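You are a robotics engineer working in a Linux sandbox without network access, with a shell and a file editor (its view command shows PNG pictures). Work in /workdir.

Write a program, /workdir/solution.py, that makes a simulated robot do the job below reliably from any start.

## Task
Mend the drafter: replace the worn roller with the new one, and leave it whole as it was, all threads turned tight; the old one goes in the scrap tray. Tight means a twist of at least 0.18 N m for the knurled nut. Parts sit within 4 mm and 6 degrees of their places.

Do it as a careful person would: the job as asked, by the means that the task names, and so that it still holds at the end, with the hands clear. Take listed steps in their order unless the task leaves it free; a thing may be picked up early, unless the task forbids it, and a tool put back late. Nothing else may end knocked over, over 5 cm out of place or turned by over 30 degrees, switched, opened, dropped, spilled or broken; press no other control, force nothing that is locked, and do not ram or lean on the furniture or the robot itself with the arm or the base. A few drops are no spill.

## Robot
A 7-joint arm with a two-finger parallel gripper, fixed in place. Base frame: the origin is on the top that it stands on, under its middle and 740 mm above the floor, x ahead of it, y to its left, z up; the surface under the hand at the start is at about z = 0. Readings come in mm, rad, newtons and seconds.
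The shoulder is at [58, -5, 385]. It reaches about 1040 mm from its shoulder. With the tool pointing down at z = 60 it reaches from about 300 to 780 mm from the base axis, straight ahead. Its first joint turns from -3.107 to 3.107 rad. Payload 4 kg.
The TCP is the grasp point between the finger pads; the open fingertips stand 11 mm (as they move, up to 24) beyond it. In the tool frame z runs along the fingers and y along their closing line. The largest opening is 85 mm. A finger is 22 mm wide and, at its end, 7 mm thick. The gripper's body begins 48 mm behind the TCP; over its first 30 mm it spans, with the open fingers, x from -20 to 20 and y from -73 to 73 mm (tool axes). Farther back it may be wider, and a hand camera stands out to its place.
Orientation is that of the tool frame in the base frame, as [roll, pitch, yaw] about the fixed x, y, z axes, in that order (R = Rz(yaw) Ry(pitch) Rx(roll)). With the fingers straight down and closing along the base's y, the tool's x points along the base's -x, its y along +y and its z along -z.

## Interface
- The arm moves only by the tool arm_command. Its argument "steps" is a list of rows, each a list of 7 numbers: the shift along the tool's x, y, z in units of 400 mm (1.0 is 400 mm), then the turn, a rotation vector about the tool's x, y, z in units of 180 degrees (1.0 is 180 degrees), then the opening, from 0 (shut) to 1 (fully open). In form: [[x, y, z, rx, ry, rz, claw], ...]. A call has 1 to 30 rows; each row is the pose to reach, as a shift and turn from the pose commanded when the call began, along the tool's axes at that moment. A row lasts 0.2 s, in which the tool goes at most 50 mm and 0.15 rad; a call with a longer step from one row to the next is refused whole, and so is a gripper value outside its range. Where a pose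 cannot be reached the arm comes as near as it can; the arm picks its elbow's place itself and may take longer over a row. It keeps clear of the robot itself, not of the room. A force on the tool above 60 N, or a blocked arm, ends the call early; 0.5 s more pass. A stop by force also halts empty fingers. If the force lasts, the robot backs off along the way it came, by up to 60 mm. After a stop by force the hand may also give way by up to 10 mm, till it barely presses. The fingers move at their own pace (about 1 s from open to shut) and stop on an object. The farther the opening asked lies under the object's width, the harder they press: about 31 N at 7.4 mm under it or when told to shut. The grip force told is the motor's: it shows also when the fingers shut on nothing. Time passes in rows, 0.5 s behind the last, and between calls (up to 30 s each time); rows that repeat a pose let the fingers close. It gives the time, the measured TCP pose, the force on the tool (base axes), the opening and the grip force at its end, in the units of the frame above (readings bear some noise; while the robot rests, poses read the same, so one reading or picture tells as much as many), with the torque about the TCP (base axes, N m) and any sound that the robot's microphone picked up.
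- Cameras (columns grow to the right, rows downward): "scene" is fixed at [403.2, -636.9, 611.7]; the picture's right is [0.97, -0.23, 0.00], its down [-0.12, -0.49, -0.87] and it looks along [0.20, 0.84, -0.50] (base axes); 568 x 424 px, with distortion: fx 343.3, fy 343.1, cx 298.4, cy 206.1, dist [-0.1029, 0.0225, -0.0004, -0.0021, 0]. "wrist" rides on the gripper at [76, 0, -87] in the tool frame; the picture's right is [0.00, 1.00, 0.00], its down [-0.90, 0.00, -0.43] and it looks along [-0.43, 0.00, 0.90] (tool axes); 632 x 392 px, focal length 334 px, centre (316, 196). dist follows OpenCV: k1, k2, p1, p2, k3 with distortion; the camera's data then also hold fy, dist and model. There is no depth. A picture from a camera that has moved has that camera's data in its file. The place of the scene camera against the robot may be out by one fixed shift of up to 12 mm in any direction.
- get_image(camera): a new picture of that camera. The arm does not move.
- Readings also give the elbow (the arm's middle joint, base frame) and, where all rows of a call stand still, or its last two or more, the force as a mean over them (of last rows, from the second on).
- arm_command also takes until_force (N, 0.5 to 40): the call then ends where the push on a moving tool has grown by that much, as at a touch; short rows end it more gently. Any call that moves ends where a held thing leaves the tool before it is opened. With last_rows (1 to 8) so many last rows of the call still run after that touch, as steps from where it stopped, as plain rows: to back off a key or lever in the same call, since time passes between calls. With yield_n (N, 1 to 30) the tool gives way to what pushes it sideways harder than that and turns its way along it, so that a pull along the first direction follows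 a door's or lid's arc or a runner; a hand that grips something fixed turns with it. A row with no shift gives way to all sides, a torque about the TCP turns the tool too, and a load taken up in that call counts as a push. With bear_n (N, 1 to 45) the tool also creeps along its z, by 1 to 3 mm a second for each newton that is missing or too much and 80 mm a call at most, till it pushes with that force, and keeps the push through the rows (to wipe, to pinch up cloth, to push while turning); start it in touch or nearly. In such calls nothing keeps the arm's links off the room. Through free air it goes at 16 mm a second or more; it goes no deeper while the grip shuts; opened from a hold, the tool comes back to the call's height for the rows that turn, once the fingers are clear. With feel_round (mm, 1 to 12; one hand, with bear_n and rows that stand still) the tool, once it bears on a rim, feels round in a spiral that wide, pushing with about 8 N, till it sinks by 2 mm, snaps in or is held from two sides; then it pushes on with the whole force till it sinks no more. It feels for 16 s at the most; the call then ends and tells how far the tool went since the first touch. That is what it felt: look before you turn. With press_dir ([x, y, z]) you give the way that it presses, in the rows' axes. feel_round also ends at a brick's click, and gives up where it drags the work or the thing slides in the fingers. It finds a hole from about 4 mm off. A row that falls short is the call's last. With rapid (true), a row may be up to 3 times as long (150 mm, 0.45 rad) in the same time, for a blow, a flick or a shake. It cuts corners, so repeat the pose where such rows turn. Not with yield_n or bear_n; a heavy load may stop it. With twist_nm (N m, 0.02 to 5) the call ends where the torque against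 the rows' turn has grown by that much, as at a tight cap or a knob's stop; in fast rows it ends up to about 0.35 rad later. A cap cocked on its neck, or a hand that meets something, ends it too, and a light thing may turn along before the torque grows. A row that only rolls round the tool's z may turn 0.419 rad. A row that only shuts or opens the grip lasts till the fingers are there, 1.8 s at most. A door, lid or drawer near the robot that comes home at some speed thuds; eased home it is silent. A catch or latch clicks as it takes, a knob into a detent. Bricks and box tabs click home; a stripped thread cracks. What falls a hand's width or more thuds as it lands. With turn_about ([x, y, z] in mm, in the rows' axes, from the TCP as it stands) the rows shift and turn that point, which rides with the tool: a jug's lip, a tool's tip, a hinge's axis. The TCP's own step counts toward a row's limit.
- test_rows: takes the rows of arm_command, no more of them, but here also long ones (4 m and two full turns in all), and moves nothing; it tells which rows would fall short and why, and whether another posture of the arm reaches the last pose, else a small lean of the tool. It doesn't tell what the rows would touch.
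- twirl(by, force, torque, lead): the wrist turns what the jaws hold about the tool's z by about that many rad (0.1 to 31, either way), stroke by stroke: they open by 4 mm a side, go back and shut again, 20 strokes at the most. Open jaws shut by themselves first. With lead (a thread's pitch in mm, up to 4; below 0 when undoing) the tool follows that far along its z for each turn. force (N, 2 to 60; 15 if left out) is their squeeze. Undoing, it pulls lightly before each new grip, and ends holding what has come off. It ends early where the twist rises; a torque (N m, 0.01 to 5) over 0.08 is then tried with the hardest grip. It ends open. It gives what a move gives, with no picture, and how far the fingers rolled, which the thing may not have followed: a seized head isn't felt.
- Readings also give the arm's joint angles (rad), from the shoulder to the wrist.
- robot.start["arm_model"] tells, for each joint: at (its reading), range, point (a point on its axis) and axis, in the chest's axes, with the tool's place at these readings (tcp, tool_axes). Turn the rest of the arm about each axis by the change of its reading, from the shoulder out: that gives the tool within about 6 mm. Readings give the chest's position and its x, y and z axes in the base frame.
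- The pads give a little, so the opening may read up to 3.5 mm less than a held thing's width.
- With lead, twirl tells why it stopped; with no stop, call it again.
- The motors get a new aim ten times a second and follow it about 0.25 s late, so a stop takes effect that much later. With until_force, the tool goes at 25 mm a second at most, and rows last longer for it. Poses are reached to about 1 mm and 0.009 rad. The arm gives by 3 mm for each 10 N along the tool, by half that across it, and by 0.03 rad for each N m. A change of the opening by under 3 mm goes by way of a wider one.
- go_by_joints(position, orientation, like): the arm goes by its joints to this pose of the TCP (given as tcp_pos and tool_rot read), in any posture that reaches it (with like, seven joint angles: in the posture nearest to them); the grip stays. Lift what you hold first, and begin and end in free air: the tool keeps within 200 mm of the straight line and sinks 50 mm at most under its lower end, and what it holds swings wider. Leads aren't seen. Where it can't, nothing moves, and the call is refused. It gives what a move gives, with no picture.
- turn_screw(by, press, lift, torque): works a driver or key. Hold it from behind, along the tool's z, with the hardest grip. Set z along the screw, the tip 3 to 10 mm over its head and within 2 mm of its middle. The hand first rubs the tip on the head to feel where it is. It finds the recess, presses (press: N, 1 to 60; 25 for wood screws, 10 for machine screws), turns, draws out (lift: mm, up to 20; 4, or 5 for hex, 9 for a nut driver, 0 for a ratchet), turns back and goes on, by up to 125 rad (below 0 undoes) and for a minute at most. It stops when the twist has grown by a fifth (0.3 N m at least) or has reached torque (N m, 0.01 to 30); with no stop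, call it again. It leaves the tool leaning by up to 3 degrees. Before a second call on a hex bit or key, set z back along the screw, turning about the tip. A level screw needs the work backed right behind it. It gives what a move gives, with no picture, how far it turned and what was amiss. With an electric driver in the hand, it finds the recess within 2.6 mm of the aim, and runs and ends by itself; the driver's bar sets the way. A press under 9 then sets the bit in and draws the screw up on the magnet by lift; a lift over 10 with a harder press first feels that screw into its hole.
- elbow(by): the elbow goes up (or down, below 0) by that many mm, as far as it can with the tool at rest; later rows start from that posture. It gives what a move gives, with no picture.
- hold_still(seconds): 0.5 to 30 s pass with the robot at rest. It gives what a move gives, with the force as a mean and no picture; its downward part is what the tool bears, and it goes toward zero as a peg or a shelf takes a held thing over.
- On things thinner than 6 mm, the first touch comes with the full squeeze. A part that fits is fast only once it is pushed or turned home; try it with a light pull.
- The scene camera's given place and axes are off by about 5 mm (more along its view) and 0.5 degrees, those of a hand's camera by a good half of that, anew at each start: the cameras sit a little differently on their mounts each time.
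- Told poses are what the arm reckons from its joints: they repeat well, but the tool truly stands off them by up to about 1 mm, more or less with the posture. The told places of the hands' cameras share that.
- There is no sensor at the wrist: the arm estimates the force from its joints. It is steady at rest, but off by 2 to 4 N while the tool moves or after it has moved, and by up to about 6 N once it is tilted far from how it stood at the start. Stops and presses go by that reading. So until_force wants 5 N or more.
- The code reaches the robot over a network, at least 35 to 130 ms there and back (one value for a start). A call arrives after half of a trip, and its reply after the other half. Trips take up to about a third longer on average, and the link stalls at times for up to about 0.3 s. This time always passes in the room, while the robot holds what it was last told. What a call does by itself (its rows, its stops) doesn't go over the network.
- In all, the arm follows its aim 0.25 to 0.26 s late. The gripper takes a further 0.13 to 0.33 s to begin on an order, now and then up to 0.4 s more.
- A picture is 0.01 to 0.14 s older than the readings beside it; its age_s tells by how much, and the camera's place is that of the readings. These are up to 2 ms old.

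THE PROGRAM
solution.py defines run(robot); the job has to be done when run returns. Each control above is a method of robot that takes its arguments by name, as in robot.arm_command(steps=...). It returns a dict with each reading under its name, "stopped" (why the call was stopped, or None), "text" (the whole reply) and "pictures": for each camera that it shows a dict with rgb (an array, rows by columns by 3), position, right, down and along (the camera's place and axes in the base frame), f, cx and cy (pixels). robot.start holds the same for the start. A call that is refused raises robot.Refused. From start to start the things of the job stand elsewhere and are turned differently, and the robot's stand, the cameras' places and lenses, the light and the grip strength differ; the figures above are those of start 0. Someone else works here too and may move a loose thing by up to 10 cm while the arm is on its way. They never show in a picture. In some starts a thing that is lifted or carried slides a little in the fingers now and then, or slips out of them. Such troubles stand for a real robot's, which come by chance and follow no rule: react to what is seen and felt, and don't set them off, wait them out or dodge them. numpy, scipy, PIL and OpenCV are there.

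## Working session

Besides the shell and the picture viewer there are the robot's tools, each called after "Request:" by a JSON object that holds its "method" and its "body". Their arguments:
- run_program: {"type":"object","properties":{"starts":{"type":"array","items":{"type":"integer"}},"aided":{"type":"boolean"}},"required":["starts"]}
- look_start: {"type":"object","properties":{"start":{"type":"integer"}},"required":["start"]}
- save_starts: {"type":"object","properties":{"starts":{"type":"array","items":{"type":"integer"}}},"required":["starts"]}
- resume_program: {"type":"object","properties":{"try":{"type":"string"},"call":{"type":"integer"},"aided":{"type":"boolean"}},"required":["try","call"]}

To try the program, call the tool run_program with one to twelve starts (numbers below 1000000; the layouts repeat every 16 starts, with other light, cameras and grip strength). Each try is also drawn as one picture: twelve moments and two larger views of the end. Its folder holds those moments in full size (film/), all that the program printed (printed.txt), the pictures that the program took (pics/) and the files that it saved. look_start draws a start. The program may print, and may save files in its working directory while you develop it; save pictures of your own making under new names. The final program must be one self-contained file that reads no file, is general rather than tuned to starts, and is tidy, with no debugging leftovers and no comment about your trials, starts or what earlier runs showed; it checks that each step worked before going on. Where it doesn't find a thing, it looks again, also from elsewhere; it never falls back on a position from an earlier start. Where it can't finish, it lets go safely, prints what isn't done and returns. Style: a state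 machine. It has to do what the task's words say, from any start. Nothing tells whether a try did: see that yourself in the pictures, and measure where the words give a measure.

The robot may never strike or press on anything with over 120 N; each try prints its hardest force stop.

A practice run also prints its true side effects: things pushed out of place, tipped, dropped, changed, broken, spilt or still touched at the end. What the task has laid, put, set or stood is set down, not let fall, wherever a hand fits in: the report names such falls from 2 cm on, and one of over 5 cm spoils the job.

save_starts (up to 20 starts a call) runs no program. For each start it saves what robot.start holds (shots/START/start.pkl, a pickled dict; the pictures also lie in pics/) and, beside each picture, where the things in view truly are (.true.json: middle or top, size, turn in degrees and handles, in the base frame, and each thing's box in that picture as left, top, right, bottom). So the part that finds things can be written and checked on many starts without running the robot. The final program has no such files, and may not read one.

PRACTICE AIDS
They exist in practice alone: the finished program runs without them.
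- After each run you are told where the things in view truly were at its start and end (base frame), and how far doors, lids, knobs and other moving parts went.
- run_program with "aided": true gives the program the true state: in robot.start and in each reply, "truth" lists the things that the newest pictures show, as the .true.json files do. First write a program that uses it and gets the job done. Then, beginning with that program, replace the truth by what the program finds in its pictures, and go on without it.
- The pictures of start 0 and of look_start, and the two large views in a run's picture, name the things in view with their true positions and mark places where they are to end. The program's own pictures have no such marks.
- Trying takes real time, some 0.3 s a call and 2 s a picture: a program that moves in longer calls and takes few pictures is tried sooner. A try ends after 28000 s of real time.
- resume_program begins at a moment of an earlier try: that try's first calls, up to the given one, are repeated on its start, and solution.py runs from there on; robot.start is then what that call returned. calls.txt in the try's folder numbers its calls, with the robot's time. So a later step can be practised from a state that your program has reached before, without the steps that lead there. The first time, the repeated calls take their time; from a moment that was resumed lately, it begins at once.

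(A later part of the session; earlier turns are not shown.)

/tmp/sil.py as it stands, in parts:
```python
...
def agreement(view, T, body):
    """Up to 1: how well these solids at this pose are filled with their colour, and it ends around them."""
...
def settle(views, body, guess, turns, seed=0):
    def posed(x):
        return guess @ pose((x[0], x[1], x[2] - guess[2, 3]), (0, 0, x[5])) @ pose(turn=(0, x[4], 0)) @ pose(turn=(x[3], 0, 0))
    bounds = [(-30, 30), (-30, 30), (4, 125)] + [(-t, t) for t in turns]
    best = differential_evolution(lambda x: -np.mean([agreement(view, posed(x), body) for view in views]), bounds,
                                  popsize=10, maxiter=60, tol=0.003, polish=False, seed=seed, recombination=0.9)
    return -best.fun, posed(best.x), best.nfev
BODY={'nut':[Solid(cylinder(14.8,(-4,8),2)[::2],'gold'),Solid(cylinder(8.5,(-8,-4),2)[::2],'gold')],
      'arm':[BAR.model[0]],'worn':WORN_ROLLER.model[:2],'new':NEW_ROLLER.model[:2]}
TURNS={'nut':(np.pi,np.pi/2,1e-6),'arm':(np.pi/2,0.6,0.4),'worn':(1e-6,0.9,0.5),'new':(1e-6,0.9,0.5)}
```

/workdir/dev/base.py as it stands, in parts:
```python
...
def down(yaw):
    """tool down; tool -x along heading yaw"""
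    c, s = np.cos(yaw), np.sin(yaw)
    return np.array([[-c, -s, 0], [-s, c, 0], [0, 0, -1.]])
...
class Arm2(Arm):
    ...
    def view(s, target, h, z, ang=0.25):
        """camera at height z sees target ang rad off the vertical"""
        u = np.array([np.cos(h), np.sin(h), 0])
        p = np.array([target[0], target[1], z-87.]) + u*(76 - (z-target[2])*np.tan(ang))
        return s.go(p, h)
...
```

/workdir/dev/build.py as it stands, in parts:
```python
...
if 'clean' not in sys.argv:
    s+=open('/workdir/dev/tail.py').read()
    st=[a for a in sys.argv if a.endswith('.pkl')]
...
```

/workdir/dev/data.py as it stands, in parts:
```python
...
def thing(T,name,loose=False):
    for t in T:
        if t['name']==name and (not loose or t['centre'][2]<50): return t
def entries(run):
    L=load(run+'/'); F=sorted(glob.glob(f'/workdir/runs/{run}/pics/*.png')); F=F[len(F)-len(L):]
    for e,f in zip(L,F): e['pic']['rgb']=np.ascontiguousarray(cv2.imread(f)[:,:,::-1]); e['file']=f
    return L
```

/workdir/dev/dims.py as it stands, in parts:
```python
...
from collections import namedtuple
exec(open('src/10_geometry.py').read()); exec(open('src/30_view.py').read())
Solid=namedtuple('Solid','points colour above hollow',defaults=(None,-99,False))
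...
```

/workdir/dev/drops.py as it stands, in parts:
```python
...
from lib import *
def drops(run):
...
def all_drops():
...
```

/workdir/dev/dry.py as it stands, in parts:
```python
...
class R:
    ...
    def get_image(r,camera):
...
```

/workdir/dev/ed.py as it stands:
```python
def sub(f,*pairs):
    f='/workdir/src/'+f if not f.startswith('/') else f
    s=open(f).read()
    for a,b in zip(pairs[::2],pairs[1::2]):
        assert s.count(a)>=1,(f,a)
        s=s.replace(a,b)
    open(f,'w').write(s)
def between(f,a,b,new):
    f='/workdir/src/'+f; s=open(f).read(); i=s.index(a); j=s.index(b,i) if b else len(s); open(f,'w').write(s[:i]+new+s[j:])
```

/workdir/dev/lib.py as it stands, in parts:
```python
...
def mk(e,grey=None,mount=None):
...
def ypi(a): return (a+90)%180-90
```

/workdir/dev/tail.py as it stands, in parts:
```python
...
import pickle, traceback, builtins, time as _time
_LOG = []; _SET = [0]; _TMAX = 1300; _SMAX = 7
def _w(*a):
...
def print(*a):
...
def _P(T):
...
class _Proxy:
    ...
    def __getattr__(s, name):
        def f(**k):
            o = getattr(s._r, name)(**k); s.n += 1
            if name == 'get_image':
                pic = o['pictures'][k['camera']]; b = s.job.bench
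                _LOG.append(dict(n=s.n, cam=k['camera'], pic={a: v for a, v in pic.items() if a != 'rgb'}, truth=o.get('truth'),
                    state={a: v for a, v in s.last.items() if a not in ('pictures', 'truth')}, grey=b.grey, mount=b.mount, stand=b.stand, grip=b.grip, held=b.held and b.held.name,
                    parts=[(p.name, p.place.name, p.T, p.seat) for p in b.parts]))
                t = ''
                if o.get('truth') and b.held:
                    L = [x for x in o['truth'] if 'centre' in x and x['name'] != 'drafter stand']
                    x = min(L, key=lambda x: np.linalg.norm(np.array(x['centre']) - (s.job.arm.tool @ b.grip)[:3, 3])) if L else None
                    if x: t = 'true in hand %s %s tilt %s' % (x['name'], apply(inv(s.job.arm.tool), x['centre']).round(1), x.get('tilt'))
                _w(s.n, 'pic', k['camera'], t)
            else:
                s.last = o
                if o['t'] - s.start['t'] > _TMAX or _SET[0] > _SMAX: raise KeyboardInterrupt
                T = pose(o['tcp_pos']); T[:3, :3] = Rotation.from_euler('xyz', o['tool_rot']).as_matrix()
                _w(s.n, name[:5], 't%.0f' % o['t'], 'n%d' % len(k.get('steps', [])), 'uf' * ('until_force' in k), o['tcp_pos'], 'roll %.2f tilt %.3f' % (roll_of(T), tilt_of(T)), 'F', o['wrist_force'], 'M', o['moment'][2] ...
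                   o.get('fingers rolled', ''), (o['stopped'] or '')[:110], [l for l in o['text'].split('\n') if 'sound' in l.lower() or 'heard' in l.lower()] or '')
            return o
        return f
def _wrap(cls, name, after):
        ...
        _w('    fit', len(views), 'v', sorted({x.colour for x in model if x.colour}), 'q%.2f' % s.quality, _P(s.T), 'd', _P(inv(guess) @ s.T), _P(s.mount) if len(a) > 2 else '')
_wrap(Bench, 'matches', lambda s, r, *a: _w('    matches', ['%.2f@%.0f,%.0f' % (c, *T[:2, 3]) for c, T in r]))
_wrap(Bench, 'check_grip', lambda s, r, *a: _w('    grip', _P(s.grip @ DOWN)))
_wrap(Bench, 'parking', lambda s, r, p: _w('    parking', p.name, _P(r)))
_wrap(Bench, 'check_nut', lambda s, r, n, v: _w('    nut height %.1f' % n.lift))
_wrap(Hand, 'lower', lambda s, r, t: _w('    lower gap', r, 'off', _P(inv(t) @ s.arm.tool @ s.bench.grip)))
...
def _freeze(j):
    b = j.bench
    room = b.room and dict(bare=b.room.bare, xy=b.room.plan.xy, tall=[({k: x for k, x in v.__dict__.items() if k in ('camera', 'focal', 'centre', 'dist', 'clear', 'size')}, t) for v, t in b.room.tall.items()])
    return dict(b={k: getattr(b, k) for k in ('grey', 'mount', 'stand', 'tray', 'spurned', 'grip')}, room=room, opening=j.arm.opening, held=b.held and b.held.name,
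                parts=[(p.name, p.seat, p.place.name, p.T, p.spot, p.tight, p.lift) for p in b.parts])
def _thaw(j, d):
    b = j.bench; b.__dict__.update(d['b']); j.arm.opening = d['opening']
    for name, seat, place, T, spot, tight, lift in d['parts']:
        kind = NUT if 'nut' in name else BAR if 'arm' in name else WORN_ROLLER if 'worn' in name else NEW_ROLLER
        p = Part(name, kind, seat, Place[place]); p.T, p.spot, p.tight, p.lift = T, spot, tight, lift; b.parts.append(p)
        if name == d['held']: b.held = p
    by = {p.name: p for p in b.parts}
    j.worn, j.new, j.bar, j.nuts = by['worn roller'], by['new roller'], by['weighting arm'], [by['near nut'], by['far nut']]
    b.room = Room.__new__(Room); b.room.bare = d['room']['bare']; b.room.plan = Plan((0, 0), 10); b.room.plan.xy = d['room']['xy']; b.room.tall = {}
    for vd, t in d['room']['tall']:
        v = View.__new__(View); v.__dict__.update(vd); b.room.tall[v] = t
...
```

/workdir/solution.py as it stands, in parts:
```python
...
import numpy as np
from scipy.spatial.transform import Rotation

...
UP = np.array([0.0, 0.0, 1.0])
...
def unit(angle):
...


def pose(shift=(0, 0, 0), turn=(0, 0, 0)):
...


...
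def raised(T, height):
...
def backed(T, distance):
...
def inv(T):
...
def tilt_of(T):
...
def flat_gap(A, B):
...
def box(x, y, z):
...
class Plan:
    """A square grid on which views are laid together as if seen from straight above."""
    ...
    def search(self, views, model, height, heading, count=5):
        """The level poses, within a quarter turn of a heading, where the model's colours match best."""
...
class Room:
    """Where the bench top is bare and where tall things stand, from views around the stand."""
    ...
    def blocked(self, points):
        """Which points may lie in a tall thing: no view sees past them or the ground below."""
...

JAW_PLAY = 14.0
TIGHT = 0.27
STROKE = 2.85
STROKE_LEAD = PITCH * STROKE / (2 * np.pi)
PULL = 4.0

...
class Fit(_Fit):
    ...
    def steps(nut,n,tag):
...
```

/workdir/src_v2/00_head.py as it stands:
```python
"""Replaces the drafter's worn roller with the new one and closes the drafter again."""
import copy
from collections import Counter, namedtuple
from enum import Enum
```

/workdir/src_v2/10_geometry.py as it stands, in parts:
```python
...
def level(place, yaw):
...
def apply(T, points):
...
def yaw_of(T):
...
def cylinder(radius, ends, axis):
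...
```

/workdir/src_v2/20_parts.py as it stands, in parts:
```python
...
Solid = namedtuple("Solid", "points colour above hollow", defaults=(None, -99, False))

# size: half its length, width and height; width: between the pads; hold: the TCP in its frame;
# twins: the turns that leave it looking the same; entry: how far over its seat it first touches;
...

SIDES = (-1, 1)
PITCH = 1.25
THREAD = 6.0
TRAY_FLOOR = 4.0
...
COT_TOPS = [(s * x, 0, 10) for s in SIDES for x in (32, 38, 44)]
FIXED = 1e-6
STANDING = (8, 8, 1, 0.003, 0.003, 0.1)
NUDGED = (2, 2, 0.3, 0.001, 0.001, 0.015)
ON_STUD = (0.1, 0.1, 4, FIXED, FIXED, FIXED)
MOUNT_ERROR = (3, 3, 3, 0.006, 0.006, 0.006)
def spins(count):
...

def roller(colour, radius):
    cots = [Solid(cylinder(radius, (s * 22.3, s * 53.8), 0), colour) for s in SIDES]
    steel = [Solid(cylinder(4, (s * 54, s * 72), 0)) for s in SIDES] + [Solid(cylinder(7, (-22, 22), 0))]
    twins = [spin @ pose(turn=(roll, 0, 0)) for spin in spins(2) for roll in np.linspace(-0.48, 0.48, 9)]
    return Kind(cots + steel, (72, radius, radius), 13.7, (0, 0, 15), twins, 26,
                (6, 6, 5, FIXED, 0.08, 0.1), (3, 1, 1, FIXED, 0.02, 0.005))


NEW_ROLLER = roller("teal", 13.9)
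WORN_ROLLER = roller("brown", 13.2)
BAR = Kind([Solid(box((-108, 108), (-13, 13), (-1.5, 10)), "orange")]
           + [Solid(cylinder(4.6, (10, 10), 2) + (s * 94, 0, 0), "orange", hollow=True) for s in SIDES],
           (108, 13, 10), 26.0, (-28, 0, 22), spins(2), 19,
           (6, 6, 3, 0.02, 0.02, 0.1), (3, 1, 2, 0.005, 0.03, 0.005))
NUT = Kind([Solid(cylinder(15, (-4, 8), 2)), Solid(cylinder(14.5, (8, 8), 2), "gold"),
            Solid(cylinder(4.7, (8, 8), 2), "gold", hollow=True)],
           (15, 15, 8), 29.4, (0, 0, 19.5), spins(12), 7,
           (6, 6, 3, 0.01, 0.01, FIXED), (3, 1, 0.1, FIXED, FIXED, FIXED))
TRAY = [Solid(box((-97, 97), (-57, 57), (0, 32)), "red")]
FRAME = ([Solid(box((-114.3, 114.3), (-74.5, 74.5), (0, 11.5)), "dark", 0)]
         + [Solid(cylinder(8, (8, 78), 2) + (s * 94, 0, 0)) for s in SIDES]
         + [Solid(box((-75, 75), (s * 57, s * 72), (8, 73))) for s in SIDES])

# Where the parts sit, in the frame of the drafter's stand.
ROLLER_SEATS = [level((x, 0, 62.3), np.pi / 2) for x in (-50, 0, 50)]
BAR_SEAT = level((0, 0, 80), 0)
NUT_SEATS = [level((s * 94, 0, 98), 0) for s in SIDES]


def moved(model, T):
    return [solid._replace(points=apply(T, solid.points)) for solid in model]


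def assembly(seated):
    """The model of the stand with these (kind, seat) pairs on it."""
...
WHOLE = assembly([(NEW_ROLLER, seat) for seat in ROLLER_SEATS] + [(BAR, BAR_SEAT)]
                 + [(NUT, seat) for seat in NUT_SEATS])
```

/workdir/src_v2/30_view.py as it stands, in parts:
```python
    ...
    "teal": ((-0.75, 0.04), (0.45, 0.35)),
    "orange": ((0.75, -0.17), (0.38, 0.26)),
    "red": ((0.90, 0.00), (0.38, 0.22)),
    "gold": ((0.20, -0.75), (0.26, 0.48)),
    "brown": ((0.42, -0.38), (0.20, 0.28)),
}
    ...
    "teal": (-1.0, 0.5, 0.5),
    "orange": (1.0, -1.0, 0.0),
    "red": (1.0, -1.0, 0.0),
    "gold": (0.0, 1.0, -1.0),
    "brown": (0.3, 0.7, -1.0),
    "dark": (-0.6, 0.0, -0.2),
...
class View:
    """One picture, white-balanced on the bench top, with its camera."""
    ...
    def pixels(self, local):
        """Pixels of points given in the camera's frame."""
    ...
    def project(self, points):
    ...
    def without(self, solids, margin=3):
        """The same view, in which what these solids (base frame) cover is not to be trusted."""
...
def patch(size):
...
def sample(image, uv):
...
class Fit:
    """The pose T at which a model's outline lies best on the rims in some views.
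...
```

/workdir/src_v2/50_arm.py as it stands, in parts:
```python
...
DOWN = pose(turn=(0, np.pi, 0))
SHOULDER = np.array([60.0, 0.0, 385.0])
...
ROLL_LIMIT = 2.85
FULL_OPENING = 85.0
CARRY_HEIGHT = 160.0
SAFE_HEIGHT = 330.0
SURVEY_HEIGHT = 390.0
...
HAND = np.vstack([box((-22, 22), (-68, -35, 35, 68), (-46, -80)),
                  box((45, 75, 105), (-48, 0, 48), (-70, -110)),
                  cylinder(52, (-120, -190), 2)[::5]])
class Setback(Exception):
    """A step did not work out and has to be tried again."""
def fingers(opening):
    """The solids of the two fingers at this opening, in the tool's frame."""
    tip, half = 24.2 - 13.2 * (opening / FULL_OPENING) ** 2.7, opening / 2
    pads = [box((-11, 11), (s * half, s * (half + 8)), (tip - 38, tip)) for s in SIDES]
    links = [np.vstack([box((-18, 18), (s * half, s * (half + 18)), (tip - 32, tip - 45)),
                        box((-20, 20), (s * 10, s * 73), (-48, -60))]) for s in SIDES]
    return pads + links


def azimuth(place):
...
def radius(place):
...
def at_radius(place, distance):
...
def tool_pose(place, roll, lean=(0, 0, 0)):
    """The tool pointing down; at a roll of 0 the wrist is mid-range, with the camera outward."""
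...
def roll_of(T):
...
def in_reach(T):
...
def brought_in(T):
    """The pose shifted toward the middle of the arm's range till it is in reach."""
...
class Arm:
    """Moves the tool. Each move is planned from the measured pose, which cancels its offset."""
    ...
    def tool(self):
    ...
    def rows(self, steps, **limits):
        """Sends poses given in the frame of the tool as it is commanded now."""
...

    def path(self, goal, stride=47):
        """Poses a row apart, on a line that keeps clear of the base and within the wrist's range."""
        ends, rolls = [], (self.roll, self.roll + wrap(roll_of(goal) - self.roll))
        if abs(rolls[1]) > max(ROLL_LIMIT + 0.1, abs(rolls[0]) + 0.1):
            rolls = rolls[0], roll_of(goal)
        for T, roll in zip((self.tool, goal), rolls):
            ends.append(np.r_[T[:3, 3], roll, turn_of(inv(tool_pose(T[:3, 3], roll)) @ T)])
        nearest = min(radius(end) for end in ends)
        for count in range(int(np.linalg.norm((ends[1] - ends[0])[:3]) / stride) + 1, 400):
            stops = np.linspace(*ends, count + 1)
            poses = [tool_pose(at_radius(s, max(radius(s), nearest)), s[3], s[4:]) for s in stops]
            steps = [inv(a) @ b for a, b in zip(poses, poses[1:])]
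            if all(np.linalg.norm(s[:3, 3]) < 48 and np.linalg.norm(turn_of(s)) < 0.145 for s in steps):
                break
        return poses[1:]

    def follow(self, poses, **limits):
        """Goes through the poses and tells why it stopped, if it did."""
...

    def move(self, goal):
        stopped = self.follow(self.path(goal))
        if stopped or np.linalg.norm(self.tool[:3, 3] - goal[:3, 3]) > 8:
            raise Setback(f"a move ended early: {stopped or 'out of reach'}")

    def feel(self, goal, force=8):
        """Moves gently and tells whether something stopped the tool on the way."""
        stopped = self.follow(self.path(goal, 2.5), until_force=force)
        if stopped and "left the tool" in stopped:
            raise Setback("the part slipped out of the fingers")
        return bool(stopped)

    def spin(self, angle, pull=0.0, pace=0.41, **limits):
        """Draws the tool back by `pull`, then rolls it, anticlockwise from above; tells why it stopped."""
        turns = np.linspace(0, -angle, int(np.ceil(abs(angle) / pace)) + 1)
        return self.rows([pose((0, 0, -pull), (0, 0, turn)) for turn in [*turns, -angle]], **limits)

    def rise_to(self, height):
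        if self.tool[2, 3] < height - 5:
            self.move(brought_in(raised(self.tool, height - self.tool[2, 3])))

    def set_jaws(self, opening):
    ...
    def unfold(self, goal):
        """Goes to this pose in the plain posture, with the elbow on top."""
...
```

View /workdir/pics/a.png

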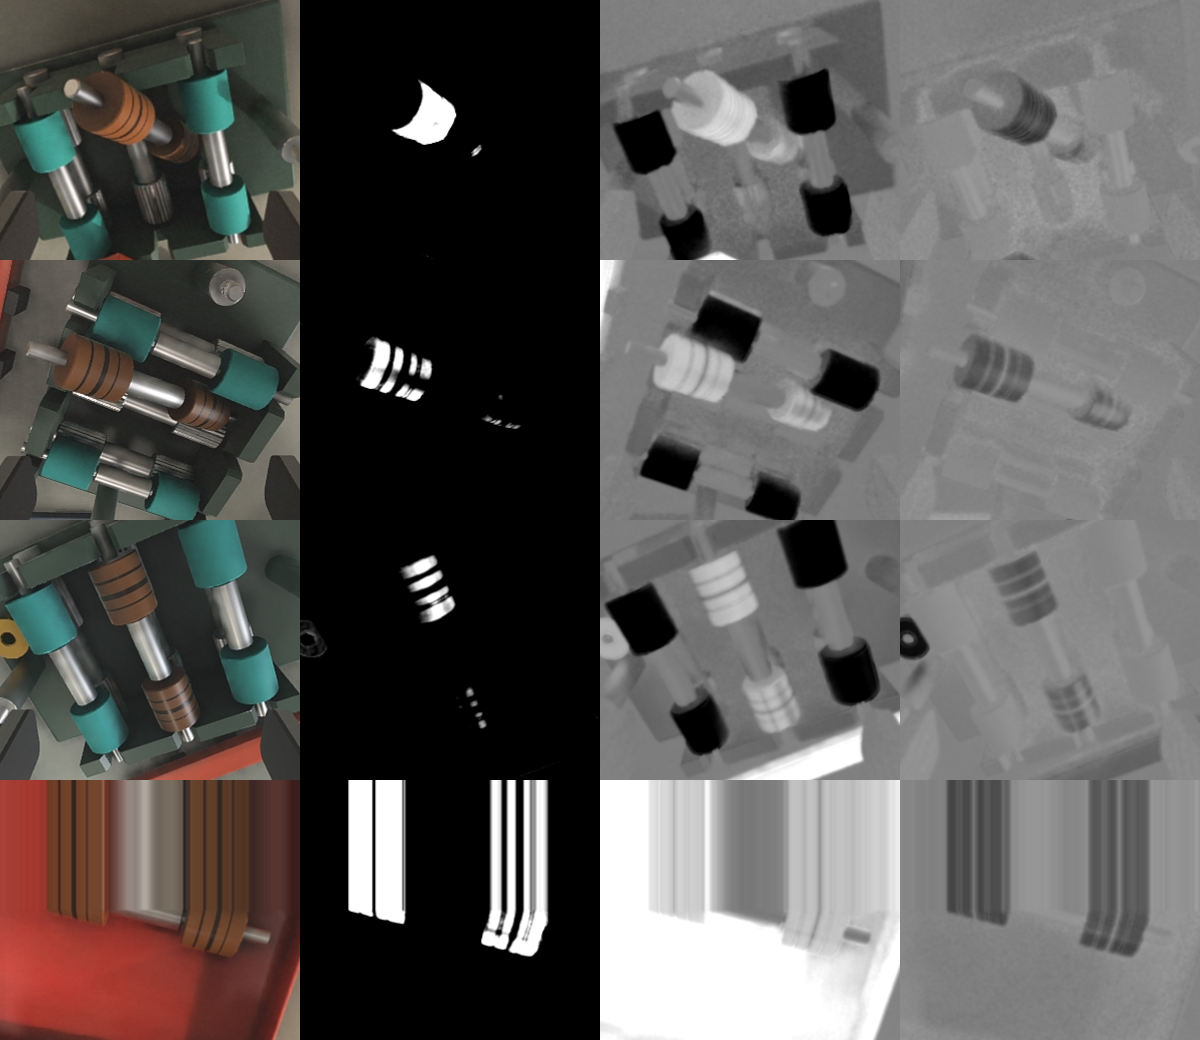

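```bash
cd /workdir && python3 - <<'E'
import sys; sys.path.insert(0,'dev')
from ed import *
sub('30_view.py','"brown": ((0.42, -0.38), (0.20, 0.28))','"brown": ((0.33, -0.17), (0.19, 0.21))','"brown": (0.3, 0.7, -1.0)','"brown": (1.0, -0.5, -0.5)')
E
cat > /tmp/a.py <<'E'
import sys; sys.path.insert(0,'/workdir/dev')
from drops import *
for run in ['016_start0','016_start5','016_start1','016_start2','016_start13']:
    L=entries(run)
    for e in L:
        if not e['parts'] or e['cam']!='wrist': continue
        P={p[0]:p for p in e['parts']}
        if 'new roller' not in P: continue
        w=P['worn roller']
        if w[1]=='SEATED' and P['weighting arm'][1]=='PARKED' and e['state']['tcp_pos'][2]>140:
            v=mk(e,e['grey'],e['mount']); out=[]
            for s in SIDES:
                res=[]
                for r in np.arange(11,14.6,.25):
                    m=[Solid(cylinder(r,(s*22.3,s*53.8),0),'brown'),Solid(cylinder(7,(-22,22),0))]
                    res.append((round(Fit([v],m,w[2],(3,2,FIXED,FIXED,FIXED,FIXED),6).quality,2),r))
                out.append(max(res))
            print(run,e['n'],[(float(a),float(b)) for a,b in out],'whole %.2f'%Fit([v],WORN_ROLLER.model,w[2],WORN_ROLLER.lying,6).quality, 'yaw stand %.0f'%np.degrees(yaw_of(e['stand'])))
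        if e['held']=='worn roller':
            v=mk(e,e['grey'],e['mount']); print('  held',[round(Fit([v],roller('brown',r).model,tool(e['state'])@e['grip'],WORN_ROLLER.gripped,24).quality,2) for r in (12,12.5,13,13.5,14)])
E
python3 /tmp/a.py
```

```text
016_start0 189 [(0.55, 11.25), (0.63, 13.5)] whole 0.50 yaw stand 48
  held [0.0, 0.0, 0.0, 0.0, 0.0]
016_start5 189 [(0.44, 14.0), (0.71, 13.25)] whole 0.52 yaw stand 60
  held [np.float64(0.47), np.float64(0.44), np.float64(0.43), np.float64(0.46), np.float64(0.43)]
016_start1 190 [(0.61, 13.75), (0.64, 13.5)] whole 0.51 yaw stand -28
  held [0.0, 0.0, 0.0, 0.0, 0.0]
  held [0.0, 0.0, 0.0, 0.0, 0.0]
  held [0.0, 0.0, 0.0, 0.0, 0.0]
  held [0.0, 0.0, 0.0, 0.0, 0.0]
  held [0.0, 0.0, 0.0, 0.0, 0.0]
  held [np.float64(0.38), np.float64(0.41), np.float64(0.41), np.float64(0.42), np.float64(0.48)]
  held [0.0, 0.0, 0.0, 0.0, 0.0]
016_start2 188 [(0.67, 13.75), (0.6, 13.25)] whole 0.59 yaw stand -18
  held [0.0, 0.0, 0.0, 0.0, 0.0]
  held [0.0, 0.0, 0.0, 0.0, 0.0]
016_start13 188 [(0.76, 13.5), (0.8, 13.25)] whole 0.68 yaw stand -20
  held [0.0, 0.0, 0.0, 0.0, 0.0]
```

```bash
cd /workdir && cat >> /tmp/sil.py <<'E'
SPREAD={'nut':(4,4,4,.3,.3,FIXED),'arm':(10,4,4,.2,.05,.05),'worn':(6,4,4,FIXED,.1,.1),'new':(6,4,4,FIXED,.1,.1)}
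def rough(view,T):
    t=np.linspace(0,2*np.pi,48,endpoint=False); r=np.arange(6.5,12.6,1.0)
    P=np.dstack([np.outer(np.cos(t),r),np.outer(np.sin(t),r),np.full((48,len(r)),8.)])
    L=sample(view.light,view.project(apply(T,P.reshape(-1,3))).reshape(48,-1,2))
    return np.median(np.abs(np.diff(L,2,axis=1)).max(axis=1))
E
cat > /tmp/a.py <<'E'
import sys; sys.path.insert(0,'/workdir/dev')
from drops import *
exec(open('/tmp/sil.py').read())
D=all_drops(); rng=np.random.default_rng(0)
KIND={'nut':NUT,'arm':BAR,'worn':WORN_ROLLER,'new':NEW_ROLLER}
def key(n): return [k for k in KIND if k in n][0] if n!='roller' else 'new'
for k,d in enumerate(D):
    if k%2!=int(sys.argv[1]) or not d['close']: continue
    t=d['truth']; ky=key(d['name']); e=d['close'][0]
    others=[apply(T,s.points) for n,pl,T,seat in e['parts'] if n!=d['name'] and key(n)==ky and T is not None for s in KIND[ky].model]
    V=[mk(e,e['grey'],e['mount']).without(others) for e in d['close']]
    yaw=np.radians(t['yaw']+(90 if 'roller' in d['name'] else 0))
    g=level(np.array(t['centre'])+np.r_[rng.normal(0,8,2),0],yaw+rng.normal(0,0.1))
    t0=time.time(); sc,T,n=settle(V,BODY[ky],g,TURNS[ky])
    starts=[T,level(T[:3,3],yaw_of(T))]
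    F=[Fit(V,KIND[ky].model,s,SPREAD[ky],12) for s in starts]
    f=max(F,key=lambda f:f.quality); T=f.T
    print(k,ky,'sc %.2f q'%sc,[round(float(x.quality),2) for x in F],'ag %.2f'%np.mean([agreement(v,T,BODY[ky]) for v in V]),'err',(T[:3,3]-t['centre']).round(1),'tilt %.0f/%d'%(np.degrees(np.arccos(T[2,2])),t['tilt']),'dyaw %.0f'%ypi(np.degrees(yaw_of(T)-yaw)),np.round([rough(v,T) for v in V],3).tolist() if ky=='nut' else '',flush=True)
E
(OMP_NUM_THREADS=1 python3 /tmp/a.py 0 > /tmp/o0 & OMP_NUM_THREADS=1 python3 /tmp/a.py 1 > /tmp/o1; wait); cat /tmp/o0 /tmp/o1 | sort -k2,2 -k1,1n | sed 's/0000000[0-9]*//g; s/99999[0-9]*//g' | cut -c1-170
```

```text
2 arm sc 0.71 q [0.43, 0.45] ag 0.70 err [-15.3   6.9  -0.6] tilt 2/0 dyaw -0 
6 arm sc 0.94 q [0.87, 0.26] ag 0.93 err [-0.9  0.8 -1.8] tilt 25/25 dyaw 0 
11 arm sc 0.87 q [0.51, 0.84] ag 0.88 err [ 1.1 -0.9  0.3] tilt 26/27 dyaw -1 
15 arm sc 0.80 q [0.55, 0.32] ag 0.80 err [ 1.7 -9.3 -0.2] tilt 90/90 dyaw -0 
19 arm sc 0.93 q [0.93, 0.94] ag 0.92 err [ 1.4  0.2 -0.6] tilt 23/22 dyaw 1 
23 arm sc 0.87 q [0.71, 0.26] ag 0.87 err [ 4.5 -7.  -0.3] tilt 90/90 dyaw -1 
27 arm sc 0.82 q [0.5, 0.33] ag 0.81 err [-2.8  5.5 -1.3] tilt 83/90 dyaw 0 
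31 arm sc 0.94 q [0.88, 0.87] ag 0.92 err [ 1.3 -0.  -0.8] tilt 0/0 dyaw -0 
35 arm sc 0.86 q [0.67, 0.2] ag 0.86 err [9.  0.9 2.1] tilt 90/90 dyaw -0 
38 arm sc 0.87 q [0.6, 0.6] ag 0.86 err [-10.   15.4  -1.4] tilt 1/0 dyaw -0 
43 arm sc 0.83 q [0.7, 0.71] ag 0.82 err [-0.3  0.9 -0.2] tilt 1/0 dyaw -0 
47 arm sc 0.88 q [0.77, 0.77] ag 0.88 err [-0.6 -0.1 -1.2] tilt 3/3 dyaw 0 
8 new sc 0.41 q [0.15, 0.04] ag 0.39 err [-15.5  -8.1 -14.1] tilt 59/76 dyaw -36 
12 new sc 0.91 q [0.89, 0.89] ag 0.90 err [ 1.1 -0.4  1.2] tilt 0/91 dyaw -0 
16 new sc 0.62 q [0.16, 0.97] ag 0.88 err [ 1.1 -0.5 -0.7] tilt 5/54 dyaw -7 
20 new sc 0.80 q [0.99, 0.99] ag 0.79 err [ 1.2  0.3 -1.5] tilt 13/38 dyaw -9 
24 new sc 0.89 q [0.94, 0.94] ag 0.87 err [ 0.2  0.  -1. ] tilt 22/28 dyaw -9 
32 new sc 0.76 q [0.84, 0.17] ag 0.75 err [ 0.9 -0.5 -0.1] tilt 42/138 dyaw -3 
40 new sc 0.90 q [0.98, 0.98] ag 0.87 err [ 1.2  0.7 -2.1] tilt 5/55 dyaw 6 
48 new sc 0.92 q [0.95, 0.94] ag 0.92 err [-0.6 -0.4 -0.3] tilt 0/90 dyaw 0 
0 nut sc 0.81 q [0.87, 0.88] ag 0.79 err [ 0.4 -2.  -0.6] tilt 1/0 dyaw 4 [0.03700000047683716, 0.030, 0.030]
1 nut sc 0.83 q [0.84, 0.83] ag 0.65 err [ 0.2 -2.  15.6] tilt 179/0 dyaw 3 [0.037, 0.035, 0.030]
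4 nut sc 0.83 q [0.42, 0.49] ag 0.71 err [ -2.9  -2.7 -10.1] tilt 14/124 dyaw -3 [0.14900000393390656, 0.167, 0.120]
5 nut sc 0.81 q [0.83, 0.84] ag 0.78 err [-0.5  0.6 -1.4] tilt 1/0 dyaw 2 [0.017, 0.01, 0.02500000037252903]
9 nut sc 0.69 q [0.56, 0.63] ag 0.58 err [ 3.3 -2.8 -3.2] tilt 36/142 dyaw -6 [0.07100000232458115, 0.19900000095367432, 0.17000000178813934]
10 nut sc 0.57 q [0.24, 0.24] ag 0.46 err [ 1.4  1.2 -9.2] tilt 14/90 dyaw -1 [0.07500000298023224, 0.13600000739097595, 0.083]
13 nut sc 0.78 q [0.82, 0.81] ag 0.75 err [ 2.1  0.1 -0.5] tilt 0/0 dyaw 5 [0.032, 0.027000000700354576, 0.02]
17 nut sc 0.86 q [0.91, 0.93] ag 0.84 err [ 1.3  0.9 -1.2] tilt 1/0 dyaw 2 [0.013000000268220901, 0.014000000432133675, 0.017]
18 nut sc 0.82 q [0.78, 0.78] ag 0.80 err [ 0.8  0.3 -6.1] tilt 3/180 dyaw -4 [0.145, 0.12600000202655792, 0.180]
21 nut sc 0.80 q [0.91, 0.9] ag 0.77 err [-0.2 -0.2 -1.2] tilt 1/0 dyaw -6 [0.037, 0.037, 0.03]
22 nut sc 0.77 q [0.77, 0.79] ag 0.74 err [ 0.4  0.2 -5.7] tilt 2/180 dyaw -1 [0.17100000381469727, 0.27399998903274536, 0.144]
25 nut sc 0.83 q [0.96, 0.96] ag 0.82 err [ 1.  -0.3 -1.4] tilt 1/0 dyaw 5 [0.01, 0.017, 0.017]
26 nut sc 0.80 q [0.79, 0.8] ag 0.77 err [ 0.4 -0.4 -6.5] tilt 2/180 dyaw 5 [0.202, 0.27900001406669617, 0.202]
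29 nut sc 0.82 q [0.85, 0.85] ag 0.77 err [ 1.3  0.3 -0.1] tilt 2/0 dyaw 9 [0.014000000432133675, 0.017000000923871994]
30 nut sc 0.83 q [0.94, 0.94] ag 0.82 err [ 0.8 -0.2  0. ] tilt 27/28 dyaw 4 [0.013000000268220901, 0.014, 0.014]
33 nut sc 0.80 q [0.87, 0.88] ag 0.78 err [ 0.8 -1.5  1. ] tilt 0/0 dyaw 11 [0.017000000923871994, 0.01600000075995922, 0.01]
34 nut sc 0.78 q [0.76, 0.75] ag 0.76 err [ 1.1 -1.8 -3.9] tilt 2/180 dyaw 4 [0.203, 0.2540000081062317, 0.211]
36 nut sc 0.80 q [0.95, 0.97] ag 0.78 err [ 1.   0.9 -1.9] tilt 2/0 dyaw 4 [0.01600000075995922, 0.01]
37 nut sc 0.83 q [0.92, 0.93] ag 0.80 err [ 0.8  0.5 -1.5] tilt 1/0 dyaw 4 [0.017000000923871994, 0.013000000268220901, 0.012000000104308128]
41 nut sc 0.81 q [0.86, 0.85] ag 0.78 err [ 0.6  1.2 -0.9] tilt 1/0 dyaw 1 [0.017, 0.01600000075995922, 0.017]
42 nut sc 0.80 q [0.47, 0.47] ag 0.69 err [-3.  -0.3 -6.2] tilt 18/32 dyaw 9 [0.048, 0.1, 0.017000000923871994]
45 nut sc 0.78 q [0.81, 0.82] ag 0.76 err [-0.6 -0.5 -0.3] tilt 6/6 dyaw -2 [0.028, 0.021, 0.017000000923871994]
7 worn sc 0.53 q [0.33, 0.11] ag 0.54 err [ 0.   0.1 -0.9] tilt 46/61 dyaw -36 
28 worn sc 0.68 q [0.52, 0.52] ag 0.67 err [ 0.6 -0.7 -0.2] tilt 23/23 dyaw -2 
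39 worn sc 0.74 q [0.62, 0.62] ag 0.74 err [ 1.2  0.2 -0.8] tilt 0/4 dyaw -0 
44 worn sc 0.84 q [0.16, 0.17] ag 0.81 err [0.5 1.2 0.3] tilt 0/177 dyaw -1 
```

```bash
cd /workdir && python3 - <<'E'
import sys; sys.path.insert(0,'dev')
from ed import *
sub('00_head.py','from scipy.spatial.transform','from scipy.optimize import differential_evolution\nfrom scipy.spatial.transform')
between('20_parts.py','# size: half its length','SIDES = (-1, 1)','''# Where a part may be gripped: along its length, the TCP's height over its middle, and its width there.
Hold = namedtuple("Hold", "along above width")

Kind = namedtuple("Kind", [
    "model",    # its solids
    "body",     # the solids that its colour fills
    "size",     # half its length, width and height
    "holds",    # the best one first
    "twins",    # the turns that leave it looking the same
    "entry",    # how far over its seat it first touches
    "lying",    # how far a fit may move it on the bench (mm, then rad)
    "gripped",  # the same in the hand
    "fallen",   # the same after a fall
    "askew",    # how far it may have turned about its x, y and z in a fall
])

''')
between('20_parts.py','def roller(','FRAME = ','''def roller(colour, radius):
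    cots = [Solid(cylinder(radius, (s * 22.3, s * 53.8), 0), colour) for s in SIDES]
    steel = [Solid(cylinder(4, (s * 54, s * 72), 0)) for s in SIDES] + [Solid(cylinder(7, (-22, 22), 0))]
    return Kind(
        model=cots + steel, body=cots, size=(72, radius, radius),
        holds=[Hold(0, 15, 13.7), Hold(38, 15, 2 * radius - 0.8)],
        twins=[spin @ pose(turn=(roll, 0, 0)) for spin in spins(2) for roll in np.linspace(-0.48, 0.48, 9)],
        entry=26, lying=(6, 6, 5, FIXED, 0.08, 0.1), gripped=(3, 1, 1, FIXED, 0.02, 0.005),
        fallen=(6, 4, 4, FIXED, 0.1, 0.1), askew=(FIXED, 0.9, 0.5))


NEW_ROLLER = roller("teal", 13.9)
WORN_ROLLER = roller("brown", 13.2)

BEAM = [Solid(box((-108, 108), (-13, 13), (-1.5, 10)), "red")]
BAR = Kind(
    model=BEAM + [Solid(cylinder(4.6, (10, 10), 2) + (s * 94, 0, 0), "red", hollow=True) for s in SIDES],
    body=BEAM, size=(108, 13, 10), holds=[Hold(-28, 22, 26.0)], twins=spins(2),
    entry=19, lying=(6, 6, 3, 0.02, 0.02, 0.1), gripped=(3, 1, 2, 0.005, 0.03, 0.005),
    fallen=(10, 4, 4, 0.2, 0.05, 0.05), askew=(np.pi / 2, 0.6, 0.4))

NUT_WIDTH = 29.4
NUT = Kind(
    model=[Solid(cylinder(15, (-4, 8), 2)), Solid(cylinder(14.5, (8, 8), 2), "gold"),
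           Solid(cylinder(4.7, (8, 8), 2), "gold", hollow=True)],
    body=[Solid(cylinder(14.8, (-4, 8), 2), "gold"), Solid(cylinder(8.5, (-8, -4), 2), "gold")],
    size=(15, 15, 8), holds=[Hold(0, 19.5, NUT_WIDTH)], twins=spins(12),
    entry=7, lying=(6, 6, 1, 0.01, 0.01, FIXED), gripped=(3, 1, 0.1, FIXED, FIXED, FIXED),
    fallen=(4, 4, 4, 0.3, 0.3, FIXED), askew=(np.pi, np.pi / 2, FIXED))

TRAY = [Solid(box((-97, 97), (-57, 57), (0, 32)), "red")]
''')
sub('20_parts.py','''         + [Solid(cylinder(8, (8, 78), 2)''','''         + [Solid(box((-64, 64), (-57, 57), (8, 48)))]
         + [Solid(cylinder(8, (8, 78), 2)''')
sub('30_view.py','''    "orange": ((0.75, -0.17), (0.38, 0.26)),
    "red": ((0.90, 0.00), (0.38, 0.22)),
''','''    "red": ((0.83, -0.09), (0.42, 0.30)),
''','''    "orange": (1.0, -1.0, 0.0),
''','')
open('src/32_shape.py','w').write('''
def agreement(view, T, body):
    """Up to 1: how well these solids at this pose are filled with their colour and it ends around them."""
    local = [apply(inv(view.camera) @ T, solid.points) for solid in body]
    shapes = [view.pixels(points) for points in local]
    rim = int(np.clip(5 * view.focal[0] / max(local[0][0, 2], 1), 3, 10))
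    low = np.clip(np.vstack(shapes).min(axis=0) - rim, 0, view.size).astype(int)
    high = np.clip(np.vstack(shapes).max(axis=0) + rim + 1, 0, view.size).astype(int)
    if (high - low).min() < 2:
        return 0.0
    window = np.s_[low[1]:high[1], low[0]:high[0]]
    clear, likeness = view.clear[window], view.likeness(body[0].colour)[window]
    inside, area = np.zeros(clear.shape, np.uint8), 1.0
    for shape in shapes:
        hull = cv2.convexHull(np.round(16 * (shape - low)).astype(np.int32))
        cv2.fillConvexPoly(inside, hull, 1, shift=4)
        area += cv2.contourArea(hull) / 16 ** 2
    around = (cv2.dilate(inside, patch(2 * rim + 1)) - inside) & clear
    inside &= clear
    seen = min(1.0, 3 * cv2.countNonZero(inside) / area)
    return seen * (cv2.mean(likeness, inside)[0] - cv2.mean(likeness, around)[0])


def shows_collar(views, T):
    """Whether the face of the nut at this pose bears the collar, which belongs underneath."""
    turns, radii = np.linspace(0, 2 * np.pi, 48, endpoint=False), np.arange(6.5, 13.0)
    face = apply(T, [r * unit(turn) + NUT.size[2] * UP for turn in turns for r in radii])
    rays = [sample(view.light, view.project(face)).reshape(len(turns), -1) for view in views]
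    return np.median(np.abs(np.diff(rays, 2)).max(axis=2)) > 0.08


def settle(views, kind, guess):
    """How well the views agree with a part that lies anyhow near the guess, and its pose."""
    def posed(x):
        return level(x[:3], yaw_of(guess) + x[5]) @ pose(turn=(0, x[4], 0)) @ pose(turn=(x[3], 0, 0))

    def score(T):
        return np.mean([agreement(view, T, kind.body) for view in views])

    bounds = [(x - 30, x + 30) for x in guess[:2, 3]] + [(4, 125)] + [(-turn, turn) for turn in kind.askew]
    T = posed(differential_evolution(lambda x: -score(posed(x)), bounds, popsize=12, maxiter=60, tol=0.003,
                                     recombination=0.9, polish=False).x)
    fits = [Fit(views, kind.model, start, kind.fallen) for start in (level(T[:3, 3], yaw_of(T)), T)]
    fit = max(fits, key=lambda fit: fit.quality * (fit.T[2, 2] > -0.1))
    if fit.quality > 0.6:
        T = fit.T
        if kind is NUT and shows_collar(views, T):
            T = T @ pose((0, 0, 4), (np.pi, 0, 0))
    return score(T), T

''')
sub('50_arm.py','''    pads = [box((-11, 11), (s * half, s * (half + 8)), (tip - 38, tip)) for s in SIDES]
    links = [np.vstack([box((-18, 18),''','''    pads = [box((-11, 0, 11), (s * half, s * (half + 8)), (tip - 38, tip - 15, tip)) for s in SIDES]
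    links = [np.vstack([box((-18, 0, 18),''')
sub('50_arm.py','def path(self, goal, stride=47):','def path(self, goal, stride=47.0):')
between('50_arm.py','    def move(self, goal):','    def spin(','''    def move(self, goal):
        stopped = self.follow(self.path(goal, 47.0 if self.opening else 25.0))
        if stopped or np.linalg.norm(self.tool[:3, 3] - goal[:3, 3]) > 8:
            raise Setback(f"a move ended early: {stopped or 'out of reach'}")

    def feel(self, goal, force=8):
        """Moves gently and tells whether something stopped the tool, twice at one place."""
        touched = None
        for _ in range(6):
            stopped = self.follow(self.path(goal, 2.5), until_force=force)
            if not stopped:
                return False
            if "left the tool" in stopped:
                raise Setback("the part slipped out of the fingers")
            if touched is not None and np.linalg.norm(self.tool[:3, 3] - touched) < 0.7:
                break
            touched = self.tool[:3, 3]
        return True

''')
E
cat > src/60_bench.py <<'E'


# ---------------------------------------------------------------- the workplace

class Place(Enum):
    SEATED = "in its place on the stand"
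    PARKED = "lying ready on the bench"
    HELD = "in the hand"
    ASTRAY = "lying or held awkwardly"
    SCRAPPED = "in the tray"
    LOST = "out of sight"


class Part:
    """A part of the drafter: its seat on the stand, and the pose T where it was last known."""

    def __init__(self, name, kind, seat, place=Place.SEATED):
        self.name, self.kind, self.seat, self.place = name, kind, seat, place
        self.T = self.spot = None
        self.lift, self.tight = 0.0, False


def tool_at(hold, pitch=0.0):
    """The tool's pose in the frame of a part that it grips."""
    return pose((hold.along, 0, 0), (0, pitch, 0)) @ pose(hold.above * UP) @ DOWN


def easiest(options, cost):
    costs = [cost(option) for option in options]
    if not costs or min(costs) == np.inf:
        raise Setback("the place is out of reach")
    return options[int(np.argmin(costs))]


def within(points, solid, margin):
    return ((points > solid.points.min(0) - margin) & (points < solid.points.max(0) + margin)).all(axis=1)


class Bench:
    """Knows where the stand, the tray and the parts are, and gets the hand about among them."""

    def __init__(self, arm):
        self.arm = arm
        self.stand = self.tray = self.room = None
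        self.parts, self.spurned = [], []
        self.held, self.grip, self.grip_width = None, np.eye(4), 0.0

    # -- where things are

    def seated(self):
        return assembly([(part.kind, raised(part.seat, part.lift))
                         for part in self.parts if part.place is Place.SEATED])

    def placed(self):
        return [part for part in self.parts if part is not self.held and part.place is not Place.LOST]

    @staticmethod
    def solids(parts):
        return [apply(part.T, solid.points) for part in parts for solid in part.kind.model]

    def load(self, tool):
        """The solids of the held part at this tool pose."""
        return [apply(tool @ self.grip, solid.points) for solid in self.held.kind.model] if self.held else []

    def set_stand(self, T):
        self.stand = T
        for part in self.parts:
            if part.place is Place.SEATED:
                part.T = T @ raised(part.seat, part.lift)

    def set_lift(self, nut, lift):
        nut.lift = float(np.clip(lift, 0, THREAD))
        self.set_stand(self.stand)

    def in_tray(self, part):
        return (np.abs((inv(self.tray) @ part.T)[:3, 3]) < (60, 45, 25)).all()

    def place_of(self, part):
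        """What a part's pose says about its state."""
        off = inv(self.stand @ part.seat) @ part.T
        x, y, z = off[:3, 3]
        if part.kind is NUT:
            seated = np.hypot(x, y) < 4 and -3 < z < THREAD + 3 and off[2, 2] > 0.98
        else:
            seated = abs(x) < 5 and abs(y) < 3.5 and abs(z) < 3 and abs(off[0, 0]) > 0.998 and off[2, 2] > 0.98
        if seated:
            return Place.SEATED
        if part.kind is WORN_ROLLER and self.in_tray(part):
            return Place.SCRAPPED
        if part.kind is NEW_ROLLER and tilt_of(part.T) < 0.2 and part.T[2, 3] < 30:
            return Place.PARKED
        return Place.ASTRAY

    # -- moving about

    def hits(self, T, opening=None, target=None):
        """How many points of the hand and its load would run into something at this tool pose."""
        tips = np.vstack(fingers(self.arm.width if opening is None else opening))
        points = apply(T, np.vstack([HAND, tips]))
        margin = np.r_[np.full(len(HAND), 4.0), np.full(len(tips), 0.5)][:, None]
        things = [(self.stand, FRAME)] + [(part.T, part.kind.body) for part in self.placed() if part is not target]
        inside = points[:, 2] < margin[:, 0]
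        for frame, solids in things:
            local = apply(inv(frame), points)
            for solid in solids:
                inside |= within(local, solid, margin)
        load = [apply(self.grip, box(*np.outer(self.held.kind.size, SIDES)))] if self.held else []
        return inside.sum() + self.room.blocked(apply(T, np.vstack([HAND] + load))).sum()

    def effort(self, T, opening=None, target=None):
        """How awkward a tool pose is to work in."""
        roll = roll_of(T)
        if abs(roll) > ROLL_LIMIT or T[2, 2] > -0.45 or not (in_reach(T) and in_reach(backed(T, 40))):
            return np.inf
        return (2 * self.hits(T, opening, target) + 6 * tilt_of(T) + max(0.0, abs(roll) - 1.6)
                + 0.1 * abs(roll - self.arm.roll))

    def clear_height(self):
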